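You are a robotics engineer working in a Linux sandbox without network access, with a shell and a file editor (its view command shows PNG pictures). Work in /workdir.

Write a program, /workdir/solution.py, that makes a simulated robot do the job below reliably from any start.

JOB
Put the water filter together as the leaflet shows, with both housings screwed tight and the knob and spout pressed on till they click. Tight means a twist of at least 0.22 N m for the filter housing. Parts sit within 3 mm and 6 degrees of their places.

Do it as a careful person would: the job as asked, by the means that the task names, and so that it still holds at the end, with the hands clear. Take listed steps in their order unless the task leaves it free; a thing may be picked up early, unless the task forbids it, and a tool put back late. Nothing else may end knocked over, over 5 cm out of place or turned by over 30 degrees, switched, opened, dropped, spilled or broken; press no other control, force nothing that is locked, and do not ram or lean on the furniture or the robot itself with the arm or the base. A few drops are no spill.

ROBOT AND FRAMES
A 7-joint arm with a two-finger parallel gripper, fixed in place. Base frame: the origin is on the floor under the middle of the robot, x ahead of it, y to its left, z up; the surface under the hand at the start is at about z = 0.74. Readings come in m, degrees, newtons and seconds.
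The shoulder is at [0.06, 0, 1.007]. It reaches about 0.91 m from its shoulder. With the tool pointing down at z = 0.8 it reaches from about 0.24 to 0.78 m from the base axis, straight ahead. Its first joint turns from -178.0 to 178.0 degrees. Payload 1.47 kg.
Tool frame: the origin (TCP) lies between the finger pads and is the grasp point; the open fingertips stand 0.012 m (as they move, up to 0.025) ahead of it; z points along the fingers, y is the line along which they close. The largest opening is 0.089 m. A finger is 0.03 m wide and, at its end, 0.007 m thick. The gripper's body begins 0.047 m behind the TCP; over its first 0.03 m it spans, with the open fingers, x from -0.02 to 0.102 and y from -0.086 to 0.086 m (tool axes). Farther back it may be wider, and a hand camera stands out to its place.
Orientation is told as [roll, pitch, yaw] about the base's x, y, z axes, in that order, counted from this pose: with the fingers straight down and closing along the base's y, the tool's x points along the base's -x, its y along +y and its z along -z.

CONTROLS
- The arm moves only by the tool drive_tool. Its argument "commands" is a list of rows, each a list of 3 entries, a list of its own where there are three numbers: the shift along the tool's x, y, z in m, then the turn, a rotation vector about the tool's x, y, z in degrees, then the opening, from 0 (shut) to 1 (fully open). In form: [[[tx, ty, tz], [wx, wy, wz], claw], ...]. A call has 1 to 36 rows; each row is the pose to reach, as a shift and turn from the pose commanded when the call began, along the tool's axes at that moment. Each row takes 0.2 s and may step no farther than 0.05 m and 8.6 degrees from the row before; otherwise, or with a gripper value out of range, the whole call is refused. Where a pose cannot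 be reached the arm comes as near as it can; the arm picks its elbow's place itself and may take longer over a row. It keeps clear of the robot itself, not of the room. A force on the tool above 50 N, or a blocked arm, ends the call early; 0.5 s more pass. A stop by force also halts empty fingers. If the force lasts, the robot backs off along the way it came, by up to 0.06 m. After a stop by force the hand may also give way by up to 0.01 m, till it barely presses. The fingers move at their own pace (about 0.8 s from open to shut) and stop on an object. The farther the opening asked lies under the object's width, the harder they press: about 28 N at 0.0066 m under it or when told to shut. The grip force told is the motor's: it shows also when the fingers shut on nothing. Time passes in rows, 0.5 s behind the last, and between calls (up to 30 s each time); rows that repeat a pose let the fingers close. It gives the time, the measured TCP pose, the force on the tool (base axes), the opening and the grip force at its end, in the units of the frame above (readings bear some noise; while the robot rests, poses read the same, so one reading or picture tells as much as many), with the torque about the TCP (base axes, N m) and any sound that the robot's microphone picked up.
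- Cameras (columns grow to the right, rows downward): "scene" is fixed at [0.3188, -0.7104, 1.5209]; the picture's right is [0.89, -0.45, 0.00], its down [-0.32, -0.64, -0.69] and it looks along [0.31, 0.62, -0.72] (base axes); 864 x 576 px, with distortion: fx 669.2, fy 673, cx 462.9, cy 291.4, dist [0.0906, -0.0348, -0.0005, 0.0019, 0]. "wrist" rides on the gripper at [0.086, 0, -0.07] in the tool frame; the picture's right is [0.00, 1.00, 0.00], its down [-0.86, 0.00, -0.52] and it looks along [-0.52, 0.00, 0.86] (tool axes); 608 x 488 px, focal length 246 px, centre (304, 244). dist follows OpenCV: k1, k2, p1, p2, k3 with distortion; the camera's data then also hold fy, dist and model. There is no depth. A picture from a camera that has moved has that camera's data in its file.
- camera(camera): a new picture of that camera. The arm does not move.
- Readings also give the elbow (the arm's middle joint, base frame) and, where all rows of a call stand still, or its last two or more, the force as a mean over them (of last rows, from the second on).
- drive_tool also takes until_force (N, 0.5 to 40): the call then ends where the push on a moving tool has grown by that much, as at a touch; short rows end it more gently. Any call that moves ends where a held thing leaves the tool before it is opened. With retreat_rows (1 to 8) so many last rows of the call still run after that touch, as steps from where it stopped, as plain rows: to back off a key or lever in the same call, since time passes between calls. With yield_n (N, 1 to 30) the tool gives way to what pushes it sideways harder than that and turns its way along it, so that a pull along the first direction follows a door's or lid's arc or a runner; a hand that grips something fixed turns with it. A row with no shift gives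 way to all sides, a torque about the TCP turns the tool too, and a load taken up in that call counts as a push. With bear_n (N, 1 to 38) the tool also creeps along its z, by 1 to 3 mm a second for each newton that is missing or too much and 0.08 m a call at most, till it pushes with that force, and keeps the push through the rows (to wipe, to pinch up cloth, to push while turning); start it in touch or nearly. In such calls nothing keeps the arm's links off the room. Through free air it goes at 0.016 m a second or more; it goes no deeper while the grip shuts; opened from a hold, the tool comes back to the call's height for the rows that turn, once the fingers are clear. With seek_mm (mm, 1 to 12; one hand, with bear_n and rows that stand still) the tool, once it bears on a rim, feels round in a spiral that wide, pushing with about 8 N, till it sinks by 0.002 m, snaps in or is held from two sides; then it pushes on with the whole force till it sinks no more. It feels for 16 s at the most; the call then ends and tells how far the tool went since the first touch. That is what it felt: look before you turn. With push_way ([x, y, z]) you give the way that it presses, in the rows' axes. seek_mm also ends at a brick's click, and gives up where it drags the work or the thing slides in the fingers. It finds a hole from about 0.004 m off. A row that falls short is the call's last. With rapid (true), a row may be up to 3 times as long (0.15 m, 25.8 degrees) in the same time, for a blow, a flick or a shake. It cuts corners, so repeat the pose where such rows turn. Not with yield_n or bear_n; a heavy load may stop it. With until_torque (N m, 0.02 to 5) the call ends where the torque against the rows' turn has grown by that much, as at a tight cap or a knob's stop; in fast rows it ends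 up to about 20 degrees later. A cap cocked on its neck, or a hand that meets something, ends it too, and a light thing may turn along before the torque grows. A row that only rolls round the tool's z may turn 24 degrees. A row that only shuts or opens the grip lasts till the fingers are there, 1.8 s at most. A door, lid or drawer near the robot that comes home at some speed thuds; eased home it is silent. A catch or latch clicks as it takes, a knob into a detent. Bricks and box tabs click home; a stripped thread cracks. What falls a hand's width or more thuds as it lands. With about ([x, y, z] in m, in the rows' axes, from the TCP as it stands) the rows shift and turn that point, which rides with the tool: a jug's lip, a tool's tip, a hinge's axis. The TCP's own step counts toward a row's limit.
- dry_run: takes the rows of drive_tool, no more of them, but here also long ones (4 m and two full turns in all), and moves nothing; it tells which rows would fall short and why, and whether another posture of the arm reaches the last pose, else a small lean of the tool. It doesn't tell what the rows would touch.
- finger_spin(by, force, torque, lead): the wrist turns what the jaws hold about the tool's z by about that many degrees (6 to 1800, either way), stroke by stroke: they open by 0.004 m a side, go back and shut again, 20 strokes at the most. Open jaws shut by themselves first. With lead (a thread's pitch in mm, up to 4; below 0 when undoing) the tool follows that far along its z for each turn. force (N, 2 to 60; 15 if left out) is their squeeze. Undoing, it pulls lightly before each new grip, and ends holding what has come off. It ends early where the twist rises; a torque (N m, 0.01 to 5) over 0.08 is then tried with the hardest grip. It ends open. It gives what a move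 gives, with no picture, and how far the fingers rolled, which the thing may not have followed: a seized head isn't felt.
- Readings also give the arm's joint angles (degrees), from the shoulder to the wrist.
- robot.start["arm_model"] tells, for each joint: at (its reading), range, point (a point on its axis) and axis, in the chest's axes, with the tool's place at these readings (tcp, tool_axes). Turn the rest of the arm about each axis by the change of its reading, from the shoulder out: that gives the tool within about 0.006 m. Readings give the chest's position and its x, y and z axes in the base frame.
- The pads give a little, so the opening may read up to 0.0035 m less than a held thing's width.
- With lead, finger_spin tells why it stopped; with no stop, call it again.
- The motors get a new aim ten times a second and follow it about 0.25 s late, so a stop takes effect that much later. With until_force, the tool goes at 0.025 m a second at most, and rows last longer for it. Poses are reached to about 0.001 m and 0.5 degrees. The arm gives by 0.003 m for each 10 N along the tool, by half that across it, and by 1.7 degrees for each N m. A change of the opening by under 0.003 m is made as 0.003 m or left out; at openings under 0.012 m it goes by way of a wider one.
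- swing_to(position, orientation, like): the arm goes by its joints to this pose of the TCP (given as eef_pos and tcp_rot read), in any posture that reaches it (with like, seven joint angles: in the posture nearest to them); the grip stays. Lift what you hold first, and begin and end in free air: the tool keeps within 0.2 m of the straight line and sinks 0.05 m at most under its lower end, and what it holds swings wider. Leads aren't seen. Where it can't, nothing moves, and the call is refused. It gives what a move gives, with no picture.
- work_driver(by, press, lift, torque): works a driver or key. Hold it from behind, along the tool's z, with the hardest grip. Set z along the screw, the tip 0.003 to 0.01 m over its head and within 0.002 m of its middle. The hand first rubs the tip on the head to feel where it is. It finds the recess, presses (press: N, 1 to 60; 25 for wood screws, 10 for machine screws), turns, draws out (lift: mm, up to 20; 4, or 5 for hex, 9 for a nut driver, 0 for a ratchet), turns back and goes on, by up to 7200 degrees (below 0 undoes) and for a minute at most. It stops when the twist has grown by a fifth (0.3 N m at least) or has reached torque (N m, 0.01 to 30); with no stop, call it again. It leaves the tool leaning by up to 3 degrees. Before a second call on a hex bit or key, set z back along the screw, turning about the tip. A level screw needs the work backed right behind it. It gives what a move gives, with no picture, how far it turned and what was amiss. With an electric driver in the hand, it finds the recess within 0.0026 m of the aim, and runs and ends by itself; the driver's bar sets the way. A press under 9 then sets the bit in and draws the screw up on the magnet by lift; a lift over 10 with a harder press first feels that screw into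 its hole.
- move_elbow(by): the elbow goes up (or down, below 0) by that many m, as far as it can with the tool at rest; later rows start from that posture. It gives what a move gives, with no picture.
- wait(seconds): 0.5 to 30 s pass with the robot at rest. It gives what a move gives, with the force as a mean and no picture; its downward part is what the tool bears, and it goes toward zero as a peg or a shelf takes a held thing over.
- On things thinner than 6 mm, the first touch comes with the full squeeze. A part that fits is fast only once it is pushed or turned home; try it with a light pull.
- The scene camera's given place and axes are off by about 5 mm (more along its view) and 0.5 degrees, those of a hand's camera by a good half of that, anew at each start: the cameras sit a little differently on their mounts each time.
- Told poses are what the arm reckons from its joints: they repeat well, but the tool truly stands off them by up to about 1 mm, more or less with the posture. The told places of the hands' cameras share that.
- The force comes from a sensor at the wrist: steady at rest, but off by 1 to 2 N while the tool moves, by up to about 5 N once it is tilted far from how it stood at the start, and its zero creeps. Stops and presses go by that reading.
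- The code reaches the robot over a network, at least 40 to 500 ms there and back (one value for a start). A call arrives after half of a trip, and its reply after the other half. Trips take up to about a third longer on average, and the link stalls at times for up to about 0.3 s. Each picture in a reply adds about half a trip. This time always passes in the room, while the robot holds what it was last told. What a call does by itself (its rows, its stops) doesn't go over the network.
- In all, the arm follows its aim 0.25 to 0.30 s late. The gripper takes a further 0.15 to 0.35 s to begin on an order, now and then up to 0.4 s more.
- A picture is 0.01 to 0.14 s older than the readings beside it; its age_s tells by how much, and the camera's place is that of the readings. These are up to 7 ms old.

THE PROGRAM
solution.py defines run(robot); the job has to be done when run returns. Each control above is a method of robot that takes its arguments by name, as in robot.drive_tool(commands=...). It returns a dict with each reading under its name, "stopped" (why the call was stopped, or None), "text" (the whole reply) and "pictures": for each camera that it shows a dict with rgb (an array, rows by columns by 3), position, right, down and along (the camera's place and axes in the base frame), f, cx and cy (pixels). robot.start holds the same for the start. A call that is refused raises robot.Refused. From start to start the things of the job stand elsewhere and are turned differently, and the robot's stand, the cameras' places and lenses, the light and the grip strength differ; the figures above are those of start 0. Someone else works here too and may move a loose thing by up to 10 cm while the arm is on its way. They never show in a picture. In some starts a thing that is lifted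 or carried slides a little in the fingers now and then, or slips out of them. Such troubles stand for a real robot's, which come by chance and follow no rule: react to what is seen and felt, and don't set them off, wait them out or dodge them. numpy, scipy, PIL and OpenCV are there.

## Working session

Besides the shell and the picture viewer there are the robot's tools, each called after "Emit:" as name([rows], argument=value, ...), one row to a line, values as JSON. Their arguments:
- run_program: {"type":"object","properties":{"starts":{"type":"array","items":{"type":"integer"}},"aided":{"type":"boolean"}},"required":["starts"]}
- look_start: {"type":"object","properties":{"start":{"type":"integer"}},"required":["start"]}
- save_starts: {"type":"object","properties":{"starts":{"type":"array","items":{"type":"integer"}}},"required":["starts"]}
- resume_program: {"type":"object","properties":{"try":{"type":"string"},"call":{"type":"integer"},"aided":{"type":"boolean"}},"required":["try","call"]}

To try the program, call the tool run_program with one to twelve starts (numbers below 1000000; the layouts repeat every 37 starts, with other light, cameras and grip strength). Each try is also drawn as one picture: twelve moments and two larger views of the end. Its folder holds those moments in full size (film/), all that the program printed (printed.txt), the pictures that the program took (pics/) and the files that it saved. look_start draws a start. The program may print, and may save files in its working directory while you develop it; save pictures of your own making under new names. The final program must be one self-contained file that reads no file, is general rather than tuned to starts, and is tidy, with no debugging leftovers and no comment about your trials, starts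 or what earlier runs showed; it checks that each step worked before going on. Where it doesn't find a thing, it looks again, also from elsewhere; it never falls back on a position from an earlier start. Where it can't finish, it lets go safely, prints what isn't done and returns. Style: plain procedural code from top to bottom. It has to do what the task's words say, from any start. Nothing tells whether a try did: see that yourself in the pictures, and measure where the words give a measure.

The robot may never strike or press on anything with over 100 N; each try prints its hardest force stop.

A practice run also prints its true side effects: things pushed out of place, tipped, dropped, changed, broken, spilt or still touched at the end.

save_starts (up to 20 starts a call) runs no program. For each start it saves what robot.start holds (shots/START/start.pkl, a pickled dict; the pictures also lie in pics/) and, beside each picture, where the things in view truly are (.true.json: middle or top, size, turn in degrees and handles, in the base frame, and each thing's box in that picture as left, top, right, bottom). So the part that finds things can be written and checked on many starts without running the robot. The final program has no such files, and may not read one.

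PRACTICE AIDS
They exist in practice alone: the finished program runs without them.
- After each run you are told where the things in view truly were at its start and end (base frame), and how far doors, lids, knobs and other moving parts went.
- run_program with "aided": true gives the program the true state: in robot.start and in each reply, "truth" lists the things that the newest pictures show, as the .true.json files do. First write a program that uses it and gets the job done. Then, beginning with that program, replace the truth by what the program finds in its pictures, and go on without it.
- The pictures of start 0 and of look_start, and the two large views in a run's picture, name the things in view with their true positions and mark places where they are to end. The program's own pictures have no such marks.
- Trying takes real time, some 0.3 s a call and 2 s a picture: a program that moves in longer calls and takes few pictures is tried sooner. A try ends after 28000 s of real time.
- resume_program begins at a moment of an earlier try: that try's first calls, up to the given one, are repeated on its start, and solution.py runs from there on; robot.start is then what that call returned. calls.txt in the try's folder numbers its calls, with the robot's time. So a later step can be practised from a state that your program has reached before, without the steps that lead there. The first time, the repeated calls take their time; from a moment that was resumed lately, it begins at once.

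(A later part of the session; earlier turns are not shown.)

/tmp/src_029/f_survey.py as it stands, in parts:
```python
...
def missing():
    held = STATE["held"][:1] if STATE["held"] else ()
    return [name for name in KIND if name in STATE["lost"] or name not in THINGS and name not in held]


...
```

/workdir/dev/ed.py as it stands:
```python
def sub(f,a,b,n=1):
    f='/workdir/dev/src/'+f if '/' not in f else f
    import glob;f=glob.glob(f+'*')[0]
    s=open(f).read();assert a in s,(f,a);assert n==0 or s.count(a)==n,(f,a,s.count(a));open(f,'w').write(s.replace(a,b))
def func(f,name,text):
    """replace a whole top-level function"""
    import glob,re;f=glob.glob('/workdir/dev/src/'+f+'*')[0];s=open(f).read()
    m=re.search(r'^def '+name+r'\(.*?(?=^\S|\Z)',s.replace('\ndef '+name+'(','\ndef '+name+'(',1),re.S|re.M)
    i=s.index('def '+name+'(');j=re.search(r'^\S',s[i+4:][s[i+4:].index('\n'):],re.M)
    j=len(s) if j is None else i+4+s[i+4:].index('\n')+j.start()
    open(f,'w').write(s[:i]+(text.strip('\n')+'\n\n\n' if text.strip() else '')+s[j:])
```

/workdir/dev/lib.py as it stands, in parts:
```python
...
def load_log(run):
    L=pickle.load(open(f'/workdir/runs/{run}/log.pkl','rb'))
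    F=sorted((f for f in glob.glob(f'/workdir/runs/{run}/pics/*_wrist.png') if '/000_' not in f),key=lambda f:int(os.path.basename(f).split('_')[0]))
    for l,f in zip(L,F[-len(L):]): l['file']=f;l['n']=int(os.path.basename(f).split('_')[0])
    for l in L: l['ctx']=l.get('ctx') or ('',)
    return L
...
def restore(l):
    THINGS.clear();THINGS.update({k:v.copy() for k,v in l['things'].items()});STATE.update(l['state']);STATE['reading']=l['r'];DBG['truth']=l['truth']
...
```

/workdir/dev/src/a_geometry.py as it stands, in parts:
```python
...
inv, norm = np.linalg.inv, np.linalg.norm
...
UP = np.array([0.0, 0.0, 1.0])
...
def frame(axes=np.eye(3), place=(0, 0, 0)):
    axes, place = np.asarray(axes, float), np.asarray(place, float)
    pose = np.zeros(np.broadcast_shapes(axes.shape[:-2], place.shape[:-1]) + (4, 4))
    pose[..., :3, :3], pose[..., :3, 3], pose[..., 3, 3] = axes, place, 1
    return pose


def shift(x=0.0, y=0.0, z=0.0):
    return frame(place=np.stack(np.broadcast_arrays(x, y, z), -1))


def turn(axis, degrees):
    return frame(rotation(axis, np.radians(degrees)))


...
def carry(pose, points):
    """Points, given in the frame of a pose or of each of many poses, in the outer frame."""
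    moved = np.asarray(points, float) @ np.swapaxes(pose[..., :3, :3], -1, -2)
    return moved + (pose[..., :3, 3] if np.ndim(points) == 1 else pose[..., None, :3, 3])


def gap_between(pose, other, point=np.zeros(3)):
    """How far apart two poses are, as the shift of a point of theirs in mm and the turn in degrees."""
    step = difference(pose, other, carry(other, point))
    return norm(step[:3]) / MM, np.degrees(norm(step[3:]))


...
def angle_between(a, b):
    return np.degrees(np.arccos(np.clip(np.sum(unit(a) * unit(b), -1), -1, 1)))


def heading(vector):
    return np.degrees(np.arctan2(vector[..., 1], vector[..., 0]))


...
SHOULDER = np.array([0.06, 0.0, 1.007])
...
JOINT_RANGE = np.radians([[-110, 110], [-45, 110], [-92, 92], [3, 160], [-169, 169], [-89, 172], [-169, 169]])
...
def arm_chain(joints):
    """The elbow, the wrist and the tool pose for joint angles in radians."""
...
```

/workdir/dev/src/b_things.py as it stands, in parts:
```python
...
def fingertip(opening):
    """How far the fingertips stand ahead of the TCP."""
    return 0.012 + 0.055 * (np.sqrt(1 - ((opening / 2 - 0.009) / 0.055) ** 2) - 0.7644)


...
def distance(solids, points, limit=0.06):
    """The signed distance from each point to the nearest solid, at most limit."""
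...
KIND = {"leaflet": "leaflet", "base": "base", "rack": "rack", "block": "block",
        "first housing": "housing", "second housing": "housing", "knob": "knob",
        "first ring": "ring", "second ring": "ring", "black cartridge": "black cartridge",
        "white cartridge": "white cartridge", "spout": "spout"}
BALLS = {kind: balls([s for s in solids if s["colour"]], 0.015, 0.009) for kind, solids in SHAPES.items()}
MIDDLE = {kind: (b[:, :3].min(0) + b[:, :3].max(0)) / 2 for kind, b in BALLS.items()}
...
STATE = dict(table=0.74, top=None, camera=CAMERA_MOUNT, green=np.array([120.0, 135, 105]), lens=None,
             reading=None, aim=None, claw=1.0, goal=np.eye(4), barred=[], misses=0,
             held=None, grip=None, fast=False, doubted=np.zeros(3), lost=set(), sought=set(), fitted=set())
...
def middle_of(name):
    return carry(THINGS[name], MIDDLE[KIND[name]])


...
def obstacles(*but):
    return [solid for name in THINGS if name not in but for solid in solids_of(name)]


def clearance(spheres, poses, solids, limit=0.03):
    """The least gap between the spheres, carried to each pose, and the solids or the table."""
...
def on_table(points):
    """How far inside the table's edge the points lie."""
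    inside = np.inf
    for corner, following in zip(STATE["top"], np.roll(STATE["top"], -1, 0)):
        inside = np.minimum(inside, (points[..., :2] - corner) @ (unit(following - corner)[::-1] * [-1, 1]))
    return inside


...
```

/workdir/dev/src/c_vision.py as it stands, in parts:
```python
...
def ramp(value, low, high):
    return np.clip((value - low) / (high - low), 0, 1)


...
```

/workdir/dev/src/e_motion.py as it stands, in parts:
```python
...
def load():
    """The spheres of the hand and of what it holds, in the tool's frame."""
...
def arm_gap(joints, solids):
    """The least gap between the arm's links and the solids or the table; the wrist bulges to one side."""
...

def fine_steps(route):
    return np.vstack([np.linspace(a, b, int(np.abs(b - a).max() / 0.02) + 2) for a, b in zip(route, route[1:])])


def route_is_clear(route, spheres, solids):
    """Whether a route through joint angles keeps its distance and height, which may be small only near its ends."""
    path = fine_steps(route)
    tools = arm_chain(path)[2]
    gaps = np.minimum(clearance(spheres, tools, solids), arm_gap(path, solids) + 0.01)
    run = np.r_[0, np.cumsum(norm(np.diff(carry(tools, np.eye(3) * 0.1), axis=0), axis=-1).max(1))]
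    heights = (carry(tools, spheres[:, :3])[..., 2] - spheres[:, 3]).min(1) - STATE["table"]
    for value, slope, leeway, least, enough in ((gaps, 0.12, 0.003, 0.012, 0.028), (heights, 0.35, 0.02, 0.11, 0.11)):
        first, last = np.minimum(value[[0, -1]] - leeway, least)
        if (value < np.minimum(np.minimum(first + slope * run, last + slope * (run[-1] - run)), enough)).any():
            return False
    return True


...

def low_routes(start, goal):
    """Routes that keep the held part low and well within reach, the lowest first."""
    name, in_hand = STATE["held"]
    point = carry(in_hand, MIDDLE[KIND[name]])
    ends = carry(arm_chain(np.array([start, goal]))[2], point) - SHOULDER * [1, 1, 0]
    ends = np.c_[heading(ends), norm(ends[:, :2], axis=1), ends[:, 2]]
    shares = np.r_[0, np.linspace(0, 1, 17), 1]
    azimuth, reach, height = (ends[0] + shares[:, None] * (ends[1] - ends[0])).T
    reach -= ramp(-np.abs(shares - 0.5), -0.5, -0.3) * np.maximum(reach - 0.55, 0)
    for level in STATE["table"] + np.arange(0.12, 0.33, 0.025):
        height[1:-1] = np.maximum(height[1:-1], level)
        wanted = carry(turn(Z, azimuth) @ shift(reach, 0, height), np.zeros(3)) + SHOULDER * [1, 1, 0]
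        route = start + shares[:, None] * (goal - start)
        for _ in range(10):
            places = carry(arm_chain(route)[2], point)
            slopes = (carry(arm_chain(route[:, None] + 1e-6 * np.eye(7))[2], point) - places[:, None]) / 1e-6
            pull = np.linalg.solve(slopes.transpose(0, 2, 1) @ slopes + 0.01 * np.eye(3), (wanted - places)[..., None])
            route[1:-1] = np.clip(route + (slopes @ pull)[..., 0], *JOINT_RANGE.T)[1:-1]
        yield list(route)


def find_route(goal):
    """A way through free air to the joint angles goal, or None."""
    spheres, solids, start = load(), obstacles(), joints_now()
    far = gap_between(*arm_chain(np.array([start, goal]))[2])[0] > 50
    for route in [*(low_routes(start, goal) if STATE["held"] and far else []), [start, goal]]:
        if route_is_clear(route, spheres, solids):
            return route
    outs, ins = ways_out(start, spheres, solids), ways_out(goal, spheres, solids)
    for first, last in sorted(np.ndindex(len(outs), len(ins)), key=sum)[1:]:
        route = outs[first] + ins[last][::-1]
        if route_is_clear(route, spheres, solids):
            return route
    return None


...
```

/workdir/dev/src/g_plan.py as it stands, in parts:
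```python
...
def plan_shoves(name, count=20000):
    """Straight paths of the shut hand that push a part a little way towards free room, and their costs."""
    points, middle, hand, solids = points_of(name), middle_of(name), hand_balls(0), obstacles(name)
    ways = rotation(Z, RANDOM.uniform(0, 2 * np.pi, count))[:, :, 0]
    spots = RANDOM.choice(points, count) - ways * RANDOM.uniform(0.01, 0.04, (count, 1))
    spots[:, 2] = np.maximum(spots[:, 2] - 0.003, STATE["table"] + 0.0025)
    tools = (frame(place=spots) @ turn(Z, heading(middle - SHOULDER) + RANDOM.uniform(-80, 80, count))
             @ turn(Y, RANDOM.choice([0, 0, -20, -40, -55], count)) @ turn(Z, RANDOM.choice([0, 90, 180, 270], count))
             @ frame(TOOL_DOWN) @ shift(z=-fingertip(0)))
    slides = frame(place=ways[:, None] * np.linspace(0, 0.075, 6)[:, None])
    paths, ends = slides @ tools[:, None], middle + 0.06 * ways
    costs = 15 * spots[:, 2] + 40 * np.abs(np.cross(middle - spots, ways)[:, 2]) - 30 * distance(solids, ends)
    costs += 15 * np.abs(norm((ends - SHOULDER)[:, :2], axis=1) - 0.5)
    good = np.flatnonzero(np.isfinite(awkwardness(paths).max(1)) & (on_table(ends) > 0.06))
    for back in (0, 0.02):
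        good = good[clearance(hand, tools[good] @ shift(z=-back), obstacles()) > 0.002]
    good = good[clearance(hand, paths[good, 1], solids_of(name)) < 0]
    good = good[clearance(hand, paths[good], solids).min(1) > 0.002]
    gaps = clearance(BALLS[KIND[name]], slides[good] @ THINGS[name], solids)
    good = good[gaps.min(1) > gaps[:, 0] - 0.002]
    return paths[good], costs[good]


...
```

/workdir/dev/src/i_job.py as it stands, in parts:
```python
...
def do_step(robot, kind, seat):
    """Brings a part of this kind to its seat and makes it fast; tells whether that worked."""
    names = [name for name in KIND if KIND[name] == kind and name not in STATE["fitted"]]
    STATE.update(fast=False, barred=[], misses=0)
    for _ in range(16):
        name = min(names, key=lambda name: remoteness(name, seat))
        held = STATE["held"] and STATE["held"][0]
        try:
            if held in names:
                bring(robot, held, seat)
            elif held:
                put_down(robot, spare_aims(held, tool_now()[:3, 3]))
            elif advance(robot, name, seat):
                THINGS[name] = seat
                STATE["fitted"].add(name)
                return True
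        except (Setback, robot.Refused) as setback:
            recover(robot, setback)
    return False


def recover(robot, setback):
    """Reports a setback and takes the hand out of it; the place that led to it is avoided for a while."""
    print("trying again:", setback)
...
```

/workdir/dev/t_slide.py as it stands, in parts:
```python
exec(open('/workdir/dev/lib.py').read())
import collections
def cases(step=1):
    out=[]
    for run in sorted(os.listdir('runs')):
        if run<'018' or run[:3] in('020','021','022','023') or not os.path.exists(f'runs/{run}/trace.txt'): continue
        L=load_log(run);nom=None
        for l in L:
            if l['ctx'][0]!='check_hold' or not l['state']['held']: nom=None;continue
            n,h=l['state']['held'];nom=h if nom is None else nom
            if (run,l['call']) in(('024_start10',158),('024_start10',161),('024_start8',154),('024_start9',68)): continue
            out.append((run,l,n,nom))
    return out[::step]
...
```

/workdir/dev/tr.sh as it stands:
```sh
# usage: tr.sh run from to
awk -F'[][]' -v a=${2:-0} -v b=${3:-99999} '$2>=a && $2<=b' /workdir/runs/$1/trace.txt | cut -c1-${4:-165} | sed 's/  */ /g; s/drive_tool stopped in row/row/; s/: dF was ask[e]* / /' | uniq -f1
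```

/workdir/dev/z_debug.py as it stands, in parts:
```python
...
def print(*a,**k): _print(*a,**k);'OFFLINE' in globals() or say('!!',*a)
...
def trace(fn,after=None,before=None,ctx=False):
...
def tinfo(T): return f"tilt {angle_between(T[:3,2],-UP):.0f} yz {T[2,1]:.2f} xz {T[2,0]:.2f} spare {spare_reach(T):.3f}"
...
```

Emit:
run_program(starts=[24,29,34,36,3,18,0,5,10,13], aided=true)

```text
start 24: the program ran to its end; ended at 1327 s after 720 calls; force stops 0; side effects: none; picture: runs/036_start24/film.png
truly, at the start (base frame, m): sealing ring middle [0.54, -0.195, 0.754], turned -90.0 degrees; white filter cartridge middle [0.512, 0.331, 0.787], turned -112.0 degrees; sealing ring middle [0.54, -0.285, 0.754], turned -90.0 degrees; black filter cartridge middle [0.645, 0.236, 0.787], turned 175.0 degrees; filter housing middle [0.463, 0.414, 0.768], turned 42.0 degrees; filter housing middle [0.706, 0.095, 0.768], turned -16.0 degrees; spout middle [0.638, -0.183, 0.751], turned -105.0 degrees; tap knob middle [0.783, 0.109, 0.751], turned 135.0 degrees
truly, at the end (base frame, m): 
trying again: (drop) first ring
trying again: (drop) white cartridge
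trying again: (drop) first housing
trying again: (drop) second housing
trying again: (drop) spout
the filter is put together
cpu 116 pics 124

start 29: the program ran to its end; ended at 380 s after 258 calls; force stops 0; side effects: none; picture: runs/036_start29/film.png
truly, at the start (base frame, m): sealing ring middle [0.541, -0.198, 0.754], turned -87.0 degrees; white filter cartridge middle [0.693, 0.144, 0.787], turned 131.0 degrees; sealing ring middle [0.54, -0.285, 0.754], turned -90.0 degrees; black filter cartridge middle [0.494, 0.126, 0.787], turned 56.0 degrees; filter housing middle [0.494, 0.276, 0.768], turned 133.0 degrees; filter housing middle [0.643, 0.341, 0.768], turned -63.0 degrees; spout middle [0.657, 0.008, 0.75], turned 153.0 degrees; tap knob middle [0.514, -0.066, 0.751], turned -160.0 degrees
truly, at the end (base frame, m): sealing ring middle [0.807, 0.044, 0.742], turned -59.0 degrees; white filter cartridge middle [0.693, 0.144, 0.787], turned 131.0 degrees; sealing ring middle [0.54, -0.285, 0.754], turned -90.0 degrees; black filter cartridge middle [0.494, 0.126, 0.787], turned 56.0 degrees; filter housing middle [0.494, 0.276, 0.768], turned 133.0 degrees; filter housing middle [0.643, 0.341, 0.768], turned -63.0 degrees; spout middle [0.659, 0.008, 0.751], turned 96.0 degrees; tap knob middle [0.514, -0.066, 0.751], turned -160.0 degrees
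trying again: (drop) second ring
trying again: no way to the second ring
trying again: no way to the second ring
trying again: no way to the second ring
trying again: no way to the second ring
trying again: no way to the second ring
trying again: no way to the second ring
trying again: no way to the second ring
trying again: no way to the second ring
trying again: no way to the second ring
trying again: no way to the second ring
trying again: no way to the second ring
trying again: no way to the second ring
trying again: no way to the second ring
trying again: no way to the second ring
trying again: no way to the second ring
not done: outer ring, inner ring, white cartridge, black cartridge, outer housing, inner housing, knob, spout
cpu 47 pics 51

start 34: the program ran to its end; ended at 1534 s after 829 calls; force stops 0; side effects: wf housing1 was dropped, not set down; wf black was dropped, not set down; wf housing0 was dropped, not set down; picture: runs/036_start34/film.png
truly, at the start (base frame, m): sealing ring middle [0.54, -0.106, 0.754], turned -90.0 degrees; white filter cartridge middle [0.564, 0.505, 0.787], turned 67.0 degrees; sealing ring middle [0.54, -0.185, 0.754], turned -90.0 degrees; black filter cartridge middle [0.621, 0.433, 0.787], turned 149.0 degrees; filter housing middle [0.44, 0.465, 0.768], turned 150.0 degrees; filter housing middle [0.736, 0.448, 0.768], turned 85.0 degrees; spout middle [0.714, 0.002, 0.751], turned 24.0 degrees; tap knob middle [0.405, 0.144, 0.751], turned 75.0 degrees
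truly, at the end (base frame, m): sealing ring middle [0.59, 0.155, 0.77], turned -120.0 degrees; white filter cartridge middle [0.59, 0.242, 0.83], turned -41.0 degrees; sealing ring middle [0.59, 0.242, 0.77], turned -60.0 degrees; black filter cartridge middle [0.59, 0.154, 0.83], turned 40.0 degrees; filter housing middle [0.59, 0.154, 0.839], turned -28.0 degrees; filter housing middle [0.59, 0.242, 0.839], turned 59.0 degrees; spout middle [0.587, 0.084, 0.831], turned -90.0 degrees; tap knob middle [0.572, 0.04, 0.779], turned 70.0 degrees
trying again: (drop) second ring
trying again: no way to the second ring
trying again: (drop) first ring
trying again: (drop) white cartridge
trying again: stopped in row 6: the held thing left the tool; the commanded pose is now the measured one
trying again: (drop) black cartridge
trying again: stopped in row 4: the held thing left the tool; the commanded pose is now the measured one
trying again: (drop) second housing
trying again: (drop) first housing
the filter is put together
cpu 142 pics 152

start 36: the program ran to its end; ended at 3611 s after 2660 calls; force stops 0; side effects: wf seal1 on the floor; picture: runs/036_start36/film.png
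truly, at the start (base frame, m): sealing ring middle [0.589, -0.195, 0.754], turned -86.0 degrees; white filter cartridge middle [0.571, 0.097, 0.787], turned 80.0 degrees; sealing ring middle [0.589, -0.289, 0.754], turned -91.0 degrees; black filter cartridge middle [0.568, 0.255, 0.787], turned -13.0 degrees; filter housing middle [0.627, 0.525, 0.768], turned 103.0 degrees; filter housing middle [0.688, 0.295, 0.768], turned 144.0 degrees; spout middle [0.738, 0.043, 0.751], turned 138.0 degrees; tap knob middle [0.541, 0.015, 0.751], turned -40.0 degrees
truly, at the end (base frame, m): sealing ring middle [0.639, 0.142, 0.77], turned -83.0 degrees; white filter cartridge middle [0.571, 0.097, 0.787], turned 80.0 degrees; black filter cartridge middle [0.568, 0.255, 0.787], turned -13.0 degrees; filter housing middle [0.688, 0.295, 0.768], turned 144.0 degrees; spout middle [0.738, 0.043, 0.751], turned 138.0 degrees; tap knob middle [0.541, 0.015, 0.751], turned -40.0 degrees
trying again: (drop) first ring
trying again: the first ring could not be measured
trying again: the first ring could not be measured
trying again: the first ring could not be measured
trying again: the first ring could not be measured
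trying again: the first ring could not be measured
trying again: the first ring could not be measured
trying again: the first ring could not be measured
trying again: the first ring could not be measured
trying again: the first ring could not be measured
trying again: the first ring could not be measured
trying again: the first ring could not be measured
trying again: it found no way there; nothing moved
trying again: the first ring could not be measured
trying again: the first ring could not be measured
trying again: the first ring could not be measured
not done: inner ring, white cartridge, black cartridge, outer housing, inner housing, knob, spout
cpu 354 pics 762

start 3: the program ran to its end; ended at 1494 s after 793 calls; force stops 0; side effects: none; picture: runs/036_start3/film.png
truly, at the start (base frame, m): sealing ring middle [0.54, -0.145, 0.754], turned -90.0 degrees; white filter cartridge middle [0.452, 0.28, 0.787], turned 52.0 degrees; sealing ring middle [0.54, -0.235, 0.754], turned -90.0 degrees; black filter cartridge middle [0.74, 0.474, 0.787], turned 136.0 degrees; filter housing middle [0.473, 0.118, 0.768], turned -157.0 degrees; filter housing middle [0.674, 0.311, 0.768], turned -90.0 degrees; spout middle [0.666, 0.111, 0.751], turned 108.0 degrees; tap knob middle [0.677, -0.036, 0.751], turned 14.0 degrees
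truly, at the end (base frame, m): sealing ring middle [0.589, 0.104, 0.77], turned -99.0 degrees; white filter cartridge middle [0.59, 0.192, 0.83], turned -61.0 degrees; sealing ring middle [0.59, 0.192, 0.77], turned -100.0 degrees; black filter cartridge middle [0.59, 0.105, 0.83], turned 8.0 degrees; filter housing middle [0.59, 0.104, 0.839], turned -143.0 degrees; filter housing middle [0.59, 0.192, 0.839], turned -50.0 degrees; spout middle [0.587, 0.034, 0.831], turned -91.0 degrees; tap knob middle [0.572, -0.01, 0.779], turned 14.0 degrees
trying again: (drop) first ring
trying again: no way to the first ring
trying again: (drop) second ring
trying again: (drop) white cartridge
trying again: (drop) black cartridge
trying again: (drop) second housing
the filter is put together
cpu 130 pics 143

start 18: the program ran to its end; ended at 3364 s after 2586 calls; force stops 0; side effects: wf white on the floor; picture: runs/036_start18/film.png
truly, at the start (base frame, m): sealing ring middle [0.54, 0.105, 0.754], turned -90.0 degrees; white filter cartridge middle [0.672, 0.491, 0.787], turned -56.0 degrees; sealing ring middle [0.54, 0.015, 0.754], turned -90.0 degrees; black filter cartridge middle [0.413, 0.555, 0.787], turned -154.0 degrees; filter housing middle [0.504, 0.376, 0.768], turned -137.0 degrees; filter housing middle [0.762, 0.461, 0.768], turned 118.0 degrees; spout middle [0.52, 0.201, 0.761], turned -177.0 degrees; tap knob middle [0.66, 0.215, 0.751], turned 75.0 degrees
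truly, at the end (base frame, m): sealing ring middle [0.59, 0.442, 0.77], turned -45.0 degrees; sealing ring middle [0.589, 0.354, 0.77], turned -138.0 degrees; black filter cartridge middle [0.413, 0.555, 0.787], turned -154.0 degrees; filter housing middle [0.494, 0.375, 0.768], turned -174.0 degrees; filter housing middle [0.762, 0.461, 0.768], turned 118.0 degrees; spout middle [0.519, -0.161, 0.751], turned 172.0 degrees; tap knob middle [0.66, 0.215, 0.751], turned 75.0 degrees
trying again: (drop) spout
trying again: (drop) second ring
trying again: (drop) first ring
trying again: (drop) white cartridge
trying again: the white cartridge could not be measured
trying again: the white cartridge could not be measured
trying again: the white cartridge could not be measured
trying again: the white cartridge could not be measured
trying again: the white cartridge could not be measured
trying again: the white cartridge could not be measured
trying again: the white cartridge could not be measured
trying again: the white cartridge could not be measured
trying again: the white cartridge could not be measured
trying again: the white cartridge could not be measured
trying again: the white cartridge could not be measured
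trying again: the white cartridge could not be measured
trying again: the white cartridge could not be measured
trying again: the white cartridge could not be measured
trying again: the white cartridge could not be measured
not done: white cartridge, black cartridge, outer housing, inner housing, knob, spout
cpu 367 pics 748

start 0: the program ran to its end; ended at 3607 s after 2804 calls; force stops 0; side effects: wf housing0 on the floor; picture: runs/036_start0/film.png
truly, at the start (base frame, m): sealing ring middle [0.59, -0.345, 0.754], turned -90.0 degrees; white filter cartridge middle [0.515, -0.017, 0.787], turned 167.0 degrees; sealing ring middle [0.59, -0.435, 0.754], turned -90.0 degrees; black filter cartridge middle [0.803, -0.045, 0.787], turned 32.0 degrees; filter housing middle [0.764, 0.11, 0.768], turned 89.0 degrees; filter housing middle [0.531, 0.176, 0.768], turned -22.0 degrees; spout middle [0.767, -0.08, 0.751], turned -67.0 degrees; tap knob middle [0.736, -0.208, 0.751], turned 24.0 degrees
truly, at the end (base frame, m): 
trying again: (drop) first ring
trying again: the fingers missed the second ring
trying again: (drop) second ring
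trying again: (drop) white cartridge
trying again: (drop) second housing
trying again: the second housing could not be measured
trying again: the second housing could not be measured
trying again: the second housing could not be measured
trying again: the second housing could not be measured
trying again: the second housing could not be measured
trying again: the second housing could not be measured
trying again: the second housing could not be measured
trying again: the second housing could not be measured
trying again: the second housing could not be measured
trying again: the second housing could not be measured
trying again: the second housing could not be measured
trying again: the second housing could not be measured
trying again: the second housing could not be measured
trying again: the second housing could not be measured
trying again: the second housing could not be measured
not done: outer housing, inner housing, knob, spout
cpu 334 pics 828

start 5: the program ran to its end; ended at 2058 s after 1261 calls; force stops 0; side effects: none; picture: runs/036_start5/film.png
truly, at the start (base frame, m): sealing ring middle [0.539, -0.201, 0.754], turned -90.0 degrees; white filter cartridge middle [0.63, 0.441, 0.787], turned -48.0 degrees; sealing ring middle [0.54, -0.285, 0.754], turned -90.0 degrees; black filter cartridge middle [0.517, 0.089, 0.787], turned -128.0 degrees; filter housing middle [0.714, -0.001, 0.768], turned -105.0 degrees; filter housing middle [0.656, 0.329, 0.768], turned 179.0 degrees; spout middle [0.47, -0.093, 0.751], turned -93.0 degrees; tap knob middle [0.795, -0.146, 0.751], turned 158.0 degrees
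truly, at the end (base frame, m): 
trying again: (drop) second ring
trying again: the fingers missed the second ring
trying again: (drop) first ring
trying again: (drop) white cartridge
trying again: (drop) second housing
trying again: (drop) first housing
the first housing does not go in, and is taken anew
trying again: the first housing has left the fingers
trying again: (drop) knob
the spout does not go in, and is taken anew
trying again: (drop) spout
the filter is put together
cpu 150 pics 178

start 10: the program ran to its end; ended at 4100 s after 2932 calls; force stops 0; side effects: wf housing0 on the floor; picture: runs/036_start10/film.png
truly, at the start (base frame, m): sealing ring middle [0.64, -0.195, 0.754], turned -90.0 degrees; white filter cartridge middle [0.737, 0.34, 0.787], turned -71.0 degrees; sealing ring middle [0.64, -0.285, 0.754], turned -90.0 degrees; black filter cartridge middle [0.657, 0.273, 0.787], turned -96.0 degrees; filter housing middle [0.478, 0.112, 0.768], turned 148.0 degrees; filter housing middle [0.847, 0.14, 0.768], turned 138.0 degrees; spout middle [0.756, -0.061, 0.751], turned 62.0 degrees; tap knob middle [0.625, 0.065, 0.751], turned 36.0 degrees
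truly, at the end (base frame, m): sealing ring middle [0.69, 0.142, 0.77], turned -82.0 degrees; white filter cartridge middle [0.69, 0.143, 0.83], turned -71.0 degrees; sealing ring middle [0.69, 0.054, 0.77], turned -4.0 degrees; black filter cartridge middle [0.69, 0.055, 0.83], turned 171.0 degrees; filter housing middle [0.69, 0.142, 0.839], turned 114.0 degrees; spout middle [0.756, -0.061, 0.751], turned 62.0 degrees; tap knob middle [0.625, 0.065, 0.751], turned 36.0 degrees
trying again: (drop) first ring
trying again: (drop) second ring
trying again: (drop) black cartridge
trying again: the first housing could not be measured
trying again: the first housing could not be measured
trying again: the first housing could not be measured
trying again: the first housing could not be measured
trying again: the first housing could not be measured
trying again: the first housing could not be measured
trying again: the first housing could not be measured
trying again: the first housing could not be measured
trying again: the first housing could not be measured
trying again: the first housing could not be measured
trying again: the first housing could not be measured
trying again: the first housing could not be measured
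trying again: the first housing could not be measured
trying again: the first housing could not be measured
trying again: the first housing could not be measured
trying again: the first housing could not be measured
not done: inner housing, knob, spout
cpu 302 pics 874

start 13: the program ran to its end; ended at 1222 s after 594 calls; force stops 0; side effects: none; picture: runs/036_start13/film.png
truly, at the start (base frame, m): sealing ring middle [0.538, -0.206, 0.754], turned -89.0 degrees; white filter cartridge middle [0.478, -0.045, 0.787], turned 101.0 degrees; sealing ring middle [0.543, -0.278, 0.754], turned -92.0 degrees; black filter cartridge middle [0.562, 0.27, 0.787], turned -33.0 degrees; filter housing middle [0.819, 0.325, 0.768], turned -71.0 degrees; filter housing middle [0.7, 0.121, 0.768], turned -105.0 degrees; spout middle [0.73, -0.041, 0.751], turned 72.0 degrees; tap knob middle [0.426, -0.295, 0.751], turned 18.0 degrees
truly, at the end (base frame, m): sealing ring middle [0.59, 0.142, 0.77], turned 72.0 degrees; white filter cartridge middle [0.59, 0.143, 0.83], turned 91.0 degrees; sealing ring middle [0.59, 0.054, 0.77], turned -84.0 degrees; black filter cartridge middle [0.59, 0.054, 0.83], turned -34.0 degrees; filter housing middle [0.59, 0.054, 0.839], turned -106.0 degrees; filter housing middle [0.59, 0.142, 0.839], turned -90.0 degrees; spout middle [0.587, -0.016, 0.831], turned -90.0 degrees; tap knob middle [0.572, -0.06, 0.779], turned 13.0 degrees
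trying again: (drop) first ring
trying again: (drop) second housing
the filter is put together
cpu 89 pics 95
```

```bash
cd /workdir; cat > /tmp/t51.py <<'E'
exec(open('/workdir/dev/lib.py').read())
import re
for run in sorted(os.listdir('runs')):
    if run[:3] not in sys.argv[1:] or not os.path.exists(f'runs/{run}/log.pkl'): continue
    L=pickle.load(open(f'runs/{run}/log.pkl','rb'));T=open(f'runs/{run}/trace.txt').read().splitlines()
    for t in T:
        if '!! trying' in t and ('(drop)' in t or 'left the' in t):
            c=int(t[1:t.index(']')]);a=[l for l in L if l['call']<=c and l['state']['held']][-1];n,h=a['state']['held'];after=[l for l in L if l['call']>c]
            if not after or n not in after[0]['things']: continue
            b=after[0];P=b['things'][n];m=carry(P,MIDDLE[KIND[n]])
            e=[l for l in after if (l.get('ctx') or ('',))[0] in('pick',) or (l.get('ctx') or ('',))[0]=='inspect' and n not in l['state']['lost']]
            end=carry(e[0]['things'][n],MIDDLE[KIND[n]]) if e and n in e[0]['things'] and n not in e[0]['state']['lost'] else None
            _print(run[4:],c,'inj' if '(drop)' in t else 'NAT',n[-9:].ljust(9),f'tilt {angle_between(P[:3,2],UP):3.0f} at',np.round(m[:2],2),'-> LOST' if end is None else f'-> {np.round(end[:2],2)} d {norm((end-m)[:2]):.2f} tilt {angle_between(e[0]["things"][n][:3,2],UP):.0f}')
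E
python3 /tmp/t51.py 036 031 030 029 024 019
```

```text
start1 300 NAT t housing tilt   0 at [ 0.64 -0.01] -> [ 0.64 -0.01] d 0.00 tilt 0
start12 309 NAT d housing tilt  90 at [0.69 0.03] -> [ 0.71 -0.  ] d 0.04 tilt 90
start15 717 NAT knob      tilt   5 at [ 0.47 -0.1 ] -> [ 0.44 -0.18] d 0.08 tilt 90
start15 950 NAT spout     tilt  96 at [0.44 0.34] -> [0.44 0.33] d 0.00 tilt 94
start19 92 NAT cond ring tilt   2 at [0.59 0.14] -> [0.54 0.18] d 0.06 tilt 33
start22 541 NAT knob      tilt   3 at [ 0.68 -0.11] -> [ 0.66 -0.1 ] d 0.02 tilt 83
start22 663 NAT knob      tilt  97 at [0.51 0.27] -> [0.48 0.64] d 0.37 tilt 0
start23 417 NAT d housing tilt  90 at [0.56 0.64] -> [0.56 0.64] d 0.01 tilt 91
start23 644 NAT spout     tilt  94 at [0.4  0.32] -> [0.55 0.23] d 0.17 tilt 94
start23 680 NAT spout     tilt  96 at [0.55 0.23] -> [0.54 0.22] d 0.02 tilt 94
start8 88 NAT cond ring tilt   0 at [0.59 0.19] -> [0.59 0.19] d 0.00 tilt 0
start19 73 NAT cond ring tilt   3 at [ 0.59 -0.04] -> [ 0.48 -0.02] d 0.11 tilt 0
start26 440 NAT spout     tilt  93 at [ 0.72 -0.27] -> [ 0.73 -0.26] d 0.01 tilt 94
start27 197 NAT cartridge tilt   7 at [0.56 0.24] -> [0.65 0.36] d 0.16 tilt 90
start27 733 NAT spout     tilt 105 at [ 0.36 -0.41] -> [ 0.44 -0.36] d 0.09 tilt 93
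start33 110 NAT irst ring tilt   0 at [ 0.25 -0.58] -> [ 0.23 -0.58] d 0.02 tilt 25
start33 329 NAT t housing tilt   0 at [ 0.59 -0.32] -> [ 0.59 -0.32] d 0.00 tilt 0
start33 361 NAT t housing tilt   0 at [ 0.59 -0.32] -> [ 0.59 -0.32] d 0.00 tilt 0
start0 76 inj irst ring tilt   6 at [ 0.58 -0.17] -> [ 0.56 -0.23] d 0.07 tilt 0
start0 177 inj cond ring tilt  15 at [ 0.53 -0.29] -> [ 0.55 -0.2 ] d 0.10 tilt 0
start0 252 inj cartridge tilt   0 at [ 0.64 -0.01] -> [ 0.5  -0.01] d 0.14 tilt 90
start0 396 inj d housing tilt   7 at [ 0.64 -0.  ] -> LOST
start10 74 inj irst ring tilt   8 at [0.64 0.09] -> [0.57 0.17] d 0.11 tilt 0
start10 158 inj cond ring tilt   7 at [0.63 0.  ] -> [ 0.53 -0.1 ] d 0.15 tilt 1
start10 276 inj cartridge tilt  11 at [0.58 0.17] -> [0.53 0.32] d 0.17 tilt 90
start13 71 inj irst ring tilt   3 at [ 0.59 -0.06] -> [ 0.61 -0.18] d 0.12 tilt 1
start13 271 inj d housing tilt   0 at [0.59 0.14] -> [ 0.8 -0. ] d 0.25 tilt 90
start18 81 inj spout     tilt  97 at [ 0.52 -0.2 ] -> [ 0.52 -0.16] d 0.04 tilt 94
start18 124 inj cond ring tilt   0 at [0.59 0.44] -> [0.59 0.44] d 0.00 tilt 0
start18 175 inj irst ring tilt   3 at [0.57 0.31] -> [0.46 0.29] d 0.11 tilt 1
start18 251 inj cartridge tilt   4 at [0.55 0.41] -> [0.54 0.34] d 0.07 tilt 13
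start24 114 inj irst ring tilt   2 at [0.59 0.03] -> [ 0.61 -0.03] d 0.07 tilt 17
start24 209 inj cartridge tilt   1 at [0.59 0.15] -> [0.52 0.32] d 0.17 tilt 90
start24 331 inj t housing tilt  88 at [0.64 0.09] -> [ 0.67 -0.09] d 0.18 tilt 76
start24 431 inj d housing tilt  95 at [0.47 0.42] -> [0.57 0.49] d 0.13 tilt 90
start24 602 inj spout     tilt  82 at [ 0.6 -0.1] -> [ 0.6  -0.12] d 0.02 tilt 94
start29 73 inj cond ring tilt   2 at [0.6 0.1] -> [0.81 0.05] d 0.22 tilt 0
start3 86 inj irst ring tilt   1 at [0.59 0.19] -> [0.6  0.11] d 0.08 tilt 20
start3 201 inj cond ring tilt   4 at [ 0.57 -0.17] -> [ 0.67 -0.27] d 0.14 tilt 0
start3 348 inj cartridge tilt   2 at [0.52 0.25] -> [0.53 0.34] d 0.10 tilt 90
start3 431 inj cartridge tilt  10 at [0.65 0.39] -> [0.64 0.39] d 0.02 tilt 90
start3 517 inj d housing tilt  70 at [0.56 0.22] -> [0.79 0.26] d 0.23 tilt 90
start34 71 inj cond ring tilt   1 at [0.59 0.22] -> [0.59 0.16] d 0.07 tilt 0
start34 161 inj irst ring tilt   1 at [0.59 0.24] -> [0.51 0.21] d 0.08 tilt 2
start34 249 inj cartridge tilt  15 at [0.49 0.37] -> [0.45 0.33] d 0.06 tilt 91
start34 286 NAT cartridge tilt  96 at [0.46 0.32] -> [0.49 0.4 ] d 0.08 tilt 89
start34 373 inj cartridge tilt  10 at [0.53 0.32] -> [0.5  0.31] d 0.03 tilt 88
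start34 412 NAT cartridge tilt  98 at [0.51 0.32] -> [0.52 0.34] d 0.02 tilt 94
start34 500 inj d housing tilt  12 at [0.57 0.25] -> [0.43 0.31] d 0.15 tilt 90
start34 601 inj t housing tilt  67 at [0.51 0.31] -> [0.2  0.72] d 0.51 tilt 90
start36 120 inj irst ring tilt   3 at [ 0.6  -0.12] -> LOST
start5 72 inj cond ring tilt   0 at [0.59 0.14] -> [0.6  0.09] d 0.06 tilt 17
start5 176 inj irst ring tilt   3 at [ 0.58 -0.19] -> [ 0.4 -0.3] d 0.20 tilt 1
start5 254 inj cartridge tilt   2 at [0.58 0.18] -> [0.47 0.16] d 0.11 tilt 90
start5 368 inj d housing tilt  87 at [0.67 0.01] -> [ 0.78 -0.11] d 0.16 tilt 90
start5 452 inj t housing tilt  84 at [0.66 0.33] -> [0.57 0.34] d 0.09 tilt 90
start5 626 NAT t housing tilt   0 at [0.43 0.33] -> [0.5  0.26] d 0.10 tilt 90
start5 784 inj knob      tilt   3 at [ 0.57 -0.06] -> [ 0.59 -0.25] d 0.19 tilt 0
start5 1127 inj spout     tilt  12 at [ 0.58 -0.  ] -> [0.8  0.16] d 0.27 tilt 94
```

```bash
cd /workdir && bash dev/tr.sh 036_start10 270 520 150 | grep -v "plan \(knob\|spout\)" | grep -v "row [0-9]" | head -40; cat > /tmp/t52.py <<'E'
import pickle,sys
L=pickle.load(open('/workdir/runs/036_start10/log.pkl','rb'));last=None
for l in L:
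    if l['call']>700: break
    h=[t['centre'] for t in l['truth'] or [] if 'housing' in t['name']]
    if h!=last and len(h)==2 or (last and len(h)!=len(last)): print(l['call'],l.get('ctx'),h);last=h
E
python3 /tmp/t52.py | head -30
```

```text
[271] picked met 0.78 w 0.038 dz 0.1
[273] hold met 0.61/0.62 w 0.038 d [-0.5 0.1 0.7 0. 0. -0. ] err [ 0.1 -0.9 -0.2] true tilt 0 yaw -96.0
[273] place seat=True 0s tilt 0 yz 0.00 xz 0.00 spare 0.083
[275] drive_tool {'heard': 'thud'} z=0.9317 F=[-0.1, -0.3, 0.0] w=0.05
[276] drive_tool {'heard': 'thud, thud'} z=0.9318 F=[-0.3, -0.2, 0.0] w=0.0
[276] !! trying again: (drop) black cartridge
[279] find_missing black cartridge ['black cartridge']
[292] track: lost first housing
[302] inspect 3s black cartridge at [0.5264 0.3237 0.7584] tilt 90.0 err [ 0.4 -0.3 -0.6] true tilt 90 yaw -111.0
[302] plan second housing seat=False 1s None
[302] plan second housing seat=False 1s cost 0.88 w 0.056/0.072 lean 90 tcp [14.572 0. 20.25 ] tilt 20 yz 0.34 xz 0.00 spare 0.018
[302] plan black cartridge seat=True 1s cost 1.30 w 0.038/0.054 lean 70 tcp [16.0136 0. 54.3285] tilt 20 yz 0.00 xz -0.34 spare 0.201
[312] picked met 0.78 w 0.0375 dz 0.3
[314] hold met 0.76/0.76 w 0.0375 d [0.2 0.2 0.5 0. 0. 0. ] err [ 0.5 -0.3 -0. ] true tilt 90 yaw -111.0
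[314] place seat=True 0s tilt 70 yz 0.00 xz 0.94 spare 0.056
[316] corrective swing [ 5. -0. -9. -1. 6. 4. -2.]
[319] hold met 0.83/0.83 w 0.0372 d [0.2 0.2 0.4 0. 0. 0. ] err [ 0.3 -0.9 -0.7] true tilt 0 yaw 171.0
[323] lowered True [-0.4 0.5 -0.8] F [0.3, -0.3, 1.1]
[335] inspect 1s black cartridge at [0.6902 0.0538 0.8292] tilt 0.1 err [ 0.2 -1.2 -0.8] true tilt 0 yaw 171.0
[335] is_at True [ 0.2 -0.4 0.1] 
[335] ===== black cartridge True t=567
[345] inspect 2s second housing at [0.8451 0.142 0.7676] tilt 90.0 err [ 0.7 -0.6 -0.4] true tilt 90 yaw 138.0
[345] plan second housing seat=True 0s cost 2.32 w 0.056/0.072 lean 90 tcp [14.572 0. 32.5 ] tilt 20 yz -0.34 xz -0.00 spare 0.012
[354] picked met 0.58 w 0.0548 dz 1.0
[356] hold met 0.54/0.57 w 0.0548 d [-0.9 -0.1 -0.3 0. 0. 0. ] err [ 0.3 -0.7 -1.2] true tilt 90 yaw -71.0
[356] place seat=True 0s tilt 90 yz -0.00 xz 1.00 spare 0.136
[358] corrective swing [ 8. 0. -11. 1. 4. -3. -3.]
[362] hold met 0.53/0.59 w 0.0548 d [-0.8 0. -0.6 -0. 0. -0. ] err [ 0.8 -1.3 0.3] true tilt 0 yaw 115.0
[366] lowered True [ 0.2 -0.6 1. ] F [0.3, -1.6, 1.7]
[380] inspect 2s second housing at [0.6906 0.1417 0.8426] tilt 0.0 err [ 0.5 -0.3 -1.7] true tilt 0 yaw 115.0
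[380] is_at False [0.2 8.1 0.1] 
[387] finger_spin {'fingers rolled': 540.0} z=0.9175 F=[-0.3, 0.0, 0.2] w=0.0475
[388] finger_spin {'fingers rolled': 540.0} z=0.9132 F=[-0.2, -0.1, 0.2] w=0.0475
[389] finger_spin the twist at the wrist rose to the torque asked for {'fingers rolled': 1.0} z=0.9132 F=[-0.1, 0.1, 0.0] w=0.0473
[399] inspect 2s second housing at [0.6905 0.1416 0.8335] tilt 0.2 err [ 0.3 -0.4 -1.8] true tilt 0 yaw 114.0
[399] is_at True [ 0.1 -1. 0.2] 
[399] ===== housing True t=778
[400] find_missing first housing ['first housing']
3 ('survey',) [[0.478, 0.112, 0.768], [0.847, 0.14, 0.768]]
81 ('find_missing', 'first ring') [[0.458, 0.118, 0.768], [0.847, 0.14, 0.768]]
283 ('find_missing', 'black cartridge') [[1.141, 0.597, 0.028], [0.847, 0.14, 0.768]]
356 ('check_hold',) [[1.141, 0.597, 0.028], [0.847, 0.14, 0.808]]
362 ('check_hold',) [[1.141, 0.597, 0.028], [0.689, 0.143, 0.972]]
375 ('inspect', 'second housing') [[1.141, 0.597, 0.028], [0.69, 0.142, 0.848]]
396 ('inspect', 'second housing') [[1.141, 0.597, 0.028], [0.69, 0.142, 0.839]]
```

```bash
cd /workdir && cp -r dev/src /tmp/src_036 && cat > /tmp/e9.py <<'E'
exec(open('/workdir/dev/ed.py').read())
func('e_','fine_steps','''
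def fine_steps(route):
    """Joint angles all along a route, and the leg of the route that each belongs to."""
    legs = [np.linspace(a, b, int(np.abs(b - a).max() / 0.02) + 2) for a, b in zip(route, route[1:])]
    return np.vstack(legs), np.repeat(np.arange(len(legs)), [len(leg) for leg in legs])
''')
func('e_','route_is_clear','''
def tight_legs(route, spheres, solids, room=(0.012, 0.028), height=0.11):
    """The legs of a route through joint angles that lack room or height, which may be small only near its ends."""
    path, legs = fine_steps(route)
    tools = arm_chain(path)[2]
    gaps = np.minimum(clearance(spheres, tools, solids, room[1]), arm_gap(path, solids) + 0.01)
    run = np.r_[0, np.cumsum(norm(np.diff(carry(tools, np.eye(3) * 0.1), axis=0), axis=-1).max(1))]
    heights = (carry(tools, spheres[:, :3])[..., 2] - spheres[:, 3]).min(1) - STATE["table"]
    tight = np.zeros(len(path), bool)
    for value, slope, leeway, (least, enough) in ((gaps, 0.12, 0.003, room), (heights, 0.35, 0.02, (height, height))):
        first, last = np.minimum(value[[0, -1]] - leeway, least)
        tight |= value < np.minimum(np.minimum(first + slope * run, last + slope * (run[-1] - run)), enough)
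    return np.unique(legs[tight])


def route_is_clear(route, spheres, solids):
    return not len(tight_legs(route, spheres, solids))
''')
func('e_','low_routes','''
def bend(route, point, wanted):
    """A route with the same ends, changed as little as need be to take a point of the tool through wanted places."""
    route = route.copy()
    for _ in range(6):
        places = carry(arm_chain(route)[2], point)
        slopes = (carry(arm_chain(route[:, None] + 1e-6 * np.eye(7))[2], point) - places[:, None]) / 1e-6
        pull = np.linalg.solve(slopes.transpose(0, 2, 1) @ slopes + 0.01 * np.eye(3), (wanted - places)[..., None])
        route[1:-1] = np.clip(route + (slopes @ pull)[..., 0], *JOINT_RANGE.T)[1:-1]
    return route


def low_route(start, goal, spheres, solids):
    """The route on which the held part would fall least far: low, round other things and away from edges."""
    name, in_hand = STATE["held"]
    point, foot = carry(in_hand, MIDDLE[KIND[name]]), SHOULDER * [1, 1, 0]
    ends = carry(arm_chain(np.array([start, goal]))[2], point) - foot
    shares = np.r_[0, np.linspace(0, 1, 17), 1]
    azimuth, direct = (np.interp(shares, [0, 1], values) for values in (heading(ends), norm(ends[:, :2], axis=1)))
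    best = (np.inf, None)
    for arc in (direct, 0.38, 0.44, 0.5, 0.56, 0.62):
        reach = direct + (arc - direct) * ramp(-np.abs(shares - 0.5), -0.5, -0.25)
        wanted = carry(turn(Z, azimuth) @ shift(reach, 0, ends[:, 2].min()), np.zeros(3)) + foot
        wanted[[0, -1], 2] = ends[:, 2]
        run = np.r_[0, np.cumsum(norm(np.diff(wanted[:, :2], axis=0), axis=1))]
        exposure = 1 + ramp(-on_table(wanted), -0.25, -0.05) + ramp(reach, 0.55, 0.7)
        route = start + shares[:, None] * (goal - start)
        for _ in range(14):
            wanted[:, 2] = (wanted[:, 2] - 1.2 * np.abs(run[:, None] - run)).max(1)
            risk = np.gradient(run) @ (exposure * (wanted[:, 2] - STATE["table"]) ** 2)
            if risk > best[0]:
                break
            route = bend(route, point, wanted)
            tight = tight_legs(route, spheres, solids, (0.035, 0.035), 0.045)
            if not len(tight):
                best = (risk, list(route))
                break
            wanted[np.union1d(tight, tight + 1), 2] += 0.016
    return best[1]
''')
sub('e_','''    far = gap_between(*arm_chain(np.array([start, goal]))[2])[0] > 50
    for route in [*(low_routes(start, goal) if STATE["held"] and far else []), [start, goal]]:
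        if route_is_clear(route, spheres, solids):
            return route
''','''    if STATE["held"] and gap_between(*arm_chain(np.array([start, goal]))[2])[0] > 50:
        route = low_route(start, goal, spheres, solids)
        if route:
            return route
    if route_is_clear([start, goal], spheres, solids):
        return [start, goal]
''')
sub('e_','''        path = fine_steps(route)
''','''        path = fine_steps(route)[0]
''')
sub('e_','(28, 6)','(24, 6)')
sub('g_','''    spots[:, 2] = np.maximum(spots[:, 2] - 0.003, STATE["table"] + 0.0025)
''','''    spots[:, 2] -= 0.003
''')
sub('g_','''    slides = frame(place=ways[:, None]''','''    tools[:, 2, 3] += np.maximum(0.0025 - clearance(hand[-8:], tools, []), 0)
    slides = frame(place=ways[:, None]''')
sub('i_','''    for _ in range(16):
        name = min(names''','''    patience = 18
    while patience > 0:
        name = min(names''')
sub('i_','''            recover(robot, setback)
    return False


def recover''','''            recover(robot, setback)
        patience -= 6 if name in STATE["sought"] & set(missing()) else 1
    return False


def recover''')
E
python3 /tmp/e9.py; cat > /tmp/t20.py <<'E'
import sys
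exec(open('/workdir/dev/lib.py').read())
if len(sys.argv)>1: exec(open('/tmp/src_036/e_motion.py').read())
import collections
R=collections.defaultdict(list)
for run in sorted(os.listdir('runs')):
    if run[:3] not in('031','030') or not os.path.exists(f'runs/{run}/log.pkl'): continue
    L=load_log(run)
    for a,b in zip(L,L[1:]):
        if a['ctx'][0]=='check_hold' and b['ctx'][0]=='check_hold' and a['state']['held'] and b['state']['held']:
            restore(a);STATE['barred']=[];n,h=STATE['held']
            t0=time.time();r=find_route(np.radians(b['r']['joint angles']));dt=time.time()-t0
            if r is None: _print('none');continue
            path=np.vstack([np.linspace(p,q,12) for p,q in zip(r,r[1:])]);T=arm_chain(path)[2]@h;P=carry(T,MIDDLE[KIND[n]]);B=BALLS[KIND[n]]
            low=(carry(T,B[:,:3])[...,2]-B[:,3]).min(1)-0.74;ds=np.r_[0,norm(np.diff(P,axis=0),axis=1)]
            over=np.array([distance(obstacles(),carry(shift(z=0.755-p[2]),p[None]),0.05)[0]<0.03 for p in P])
            R[KIND[n].split()[-1]].append((len(r),low@ds/ds.sum(),low.max(),ds.sum(),over@ds,np.abs(np.diff(path,axis=0)).max(1).sum(),dt))
_print('len meanlow maxlow length over jointpath dt')
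for k,v in R.items():
    v=np.array(v);_print(k,len(v),'not low',(v[:,0]<19).sum(),'median',np.round(np.median(v,0),3),'max',np.round(v.max(0),2))
E
python3 /tmp/t20.py old; python3 /tmp/t20.py; cat > /tmp/t53.py <<'E'
exec(open('/workdir/dev/lib.py').read())
L=load_log('036_start29');l=L[-3];restore(l);STATE['barred']=[];t0=time.time();P,c=plan_shoves('second ring');_print(len(P),time.time()-t0,middle_of('second ring'))
for p in P[np.argsort(c)[:4]]: _print('  ',carry(p[0],[0,0,fingertip(0)]),round(heading(p[-1][:3,3]-p[0][:3,3])),tinfo(p[0]))
E
python3 /tmp/t53.py
```

```text
len meanlow maxlow length over jointpath dt
ring 24 not low 0 median [19.     0.111  0.117  0.449  0.446  0.906  0.023] max [19.    0.11  0.12  0.53  0.45  1.54  0.02]
cartridge 24 not low 0 median [19.     0.113  0.122  0.394  0.201  0.914  0.029] max [19.    0.16  0.17  0.71  0.4   1.92  0.04]
housing 24 not low 0 median [19.     0.167  0.217  0.396  0.152  3.107  0.066] max [19.    0.2   0.24  0.73  0.27  5.23  0.09]
knob 14 not low 0 median [19.     0.107  0.123  0.358  0.197  1.013  0.024] max [19.    0.17  0.21  0.73  0.4   2.16  0.03]
spout 16 not low 2 median [19.     0.12   0.159  0.444  0.245  2.205  0.03 ] max [19.    0.19  0.26  0.82  0.45  4.28  0.05]
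len meanlow maxlow length over jointpath dt
ring 24 not low 24 median [3.    0.141 0.213 0.53  0.481 0.875 0.425] max [3.   0.15 0.23 0.57 0.56 1.57 0.48]
cartridge 24 not low 22 median [3.    0.106 0.145 0.374 0.197 0.915 0.442] max [19.    0.22  0.38  0.71  0.67  2.1   0.52]
housing 24 not low 24 median [3.5   0.184 0.284 0.576 0.35  2.819 0.892] max [4.   0.25 0.43 0.96 0.6  5.47 1.29]
knob 14 not low 12 median [3.    0.088 0.12  0.284 0.162 0.805 0.4  ] max [19.    0.19  0.31  0.8   0.61  1.4   0.49]
spout 16 not low 16 median [3.    0.135 0.217 0.571 0.372 2.263 0.508] max [4.   0.2  0.35 0.96 0.59 4.39 0.66]
389 0.4288315773010254 [0.8074 0.0441 0.7421]
   [0.8113 0.0467 0.7477] -151 tilt 20 yz -0.00 xz 0.34 spare 0.044
   [0.8046 0.0417 0.7522] -154 tilt 40 yz -0.00 xz 0.64 spare 0.031
   [0.809  0.0459 0.7449] -150 tilt 20 yz 0.34 xz 0.00 spare 0.016
   [0.8438 0.0153 0.7522] 141 tilt 40 yz -0.00 xz 0.64 spare 0.086
```

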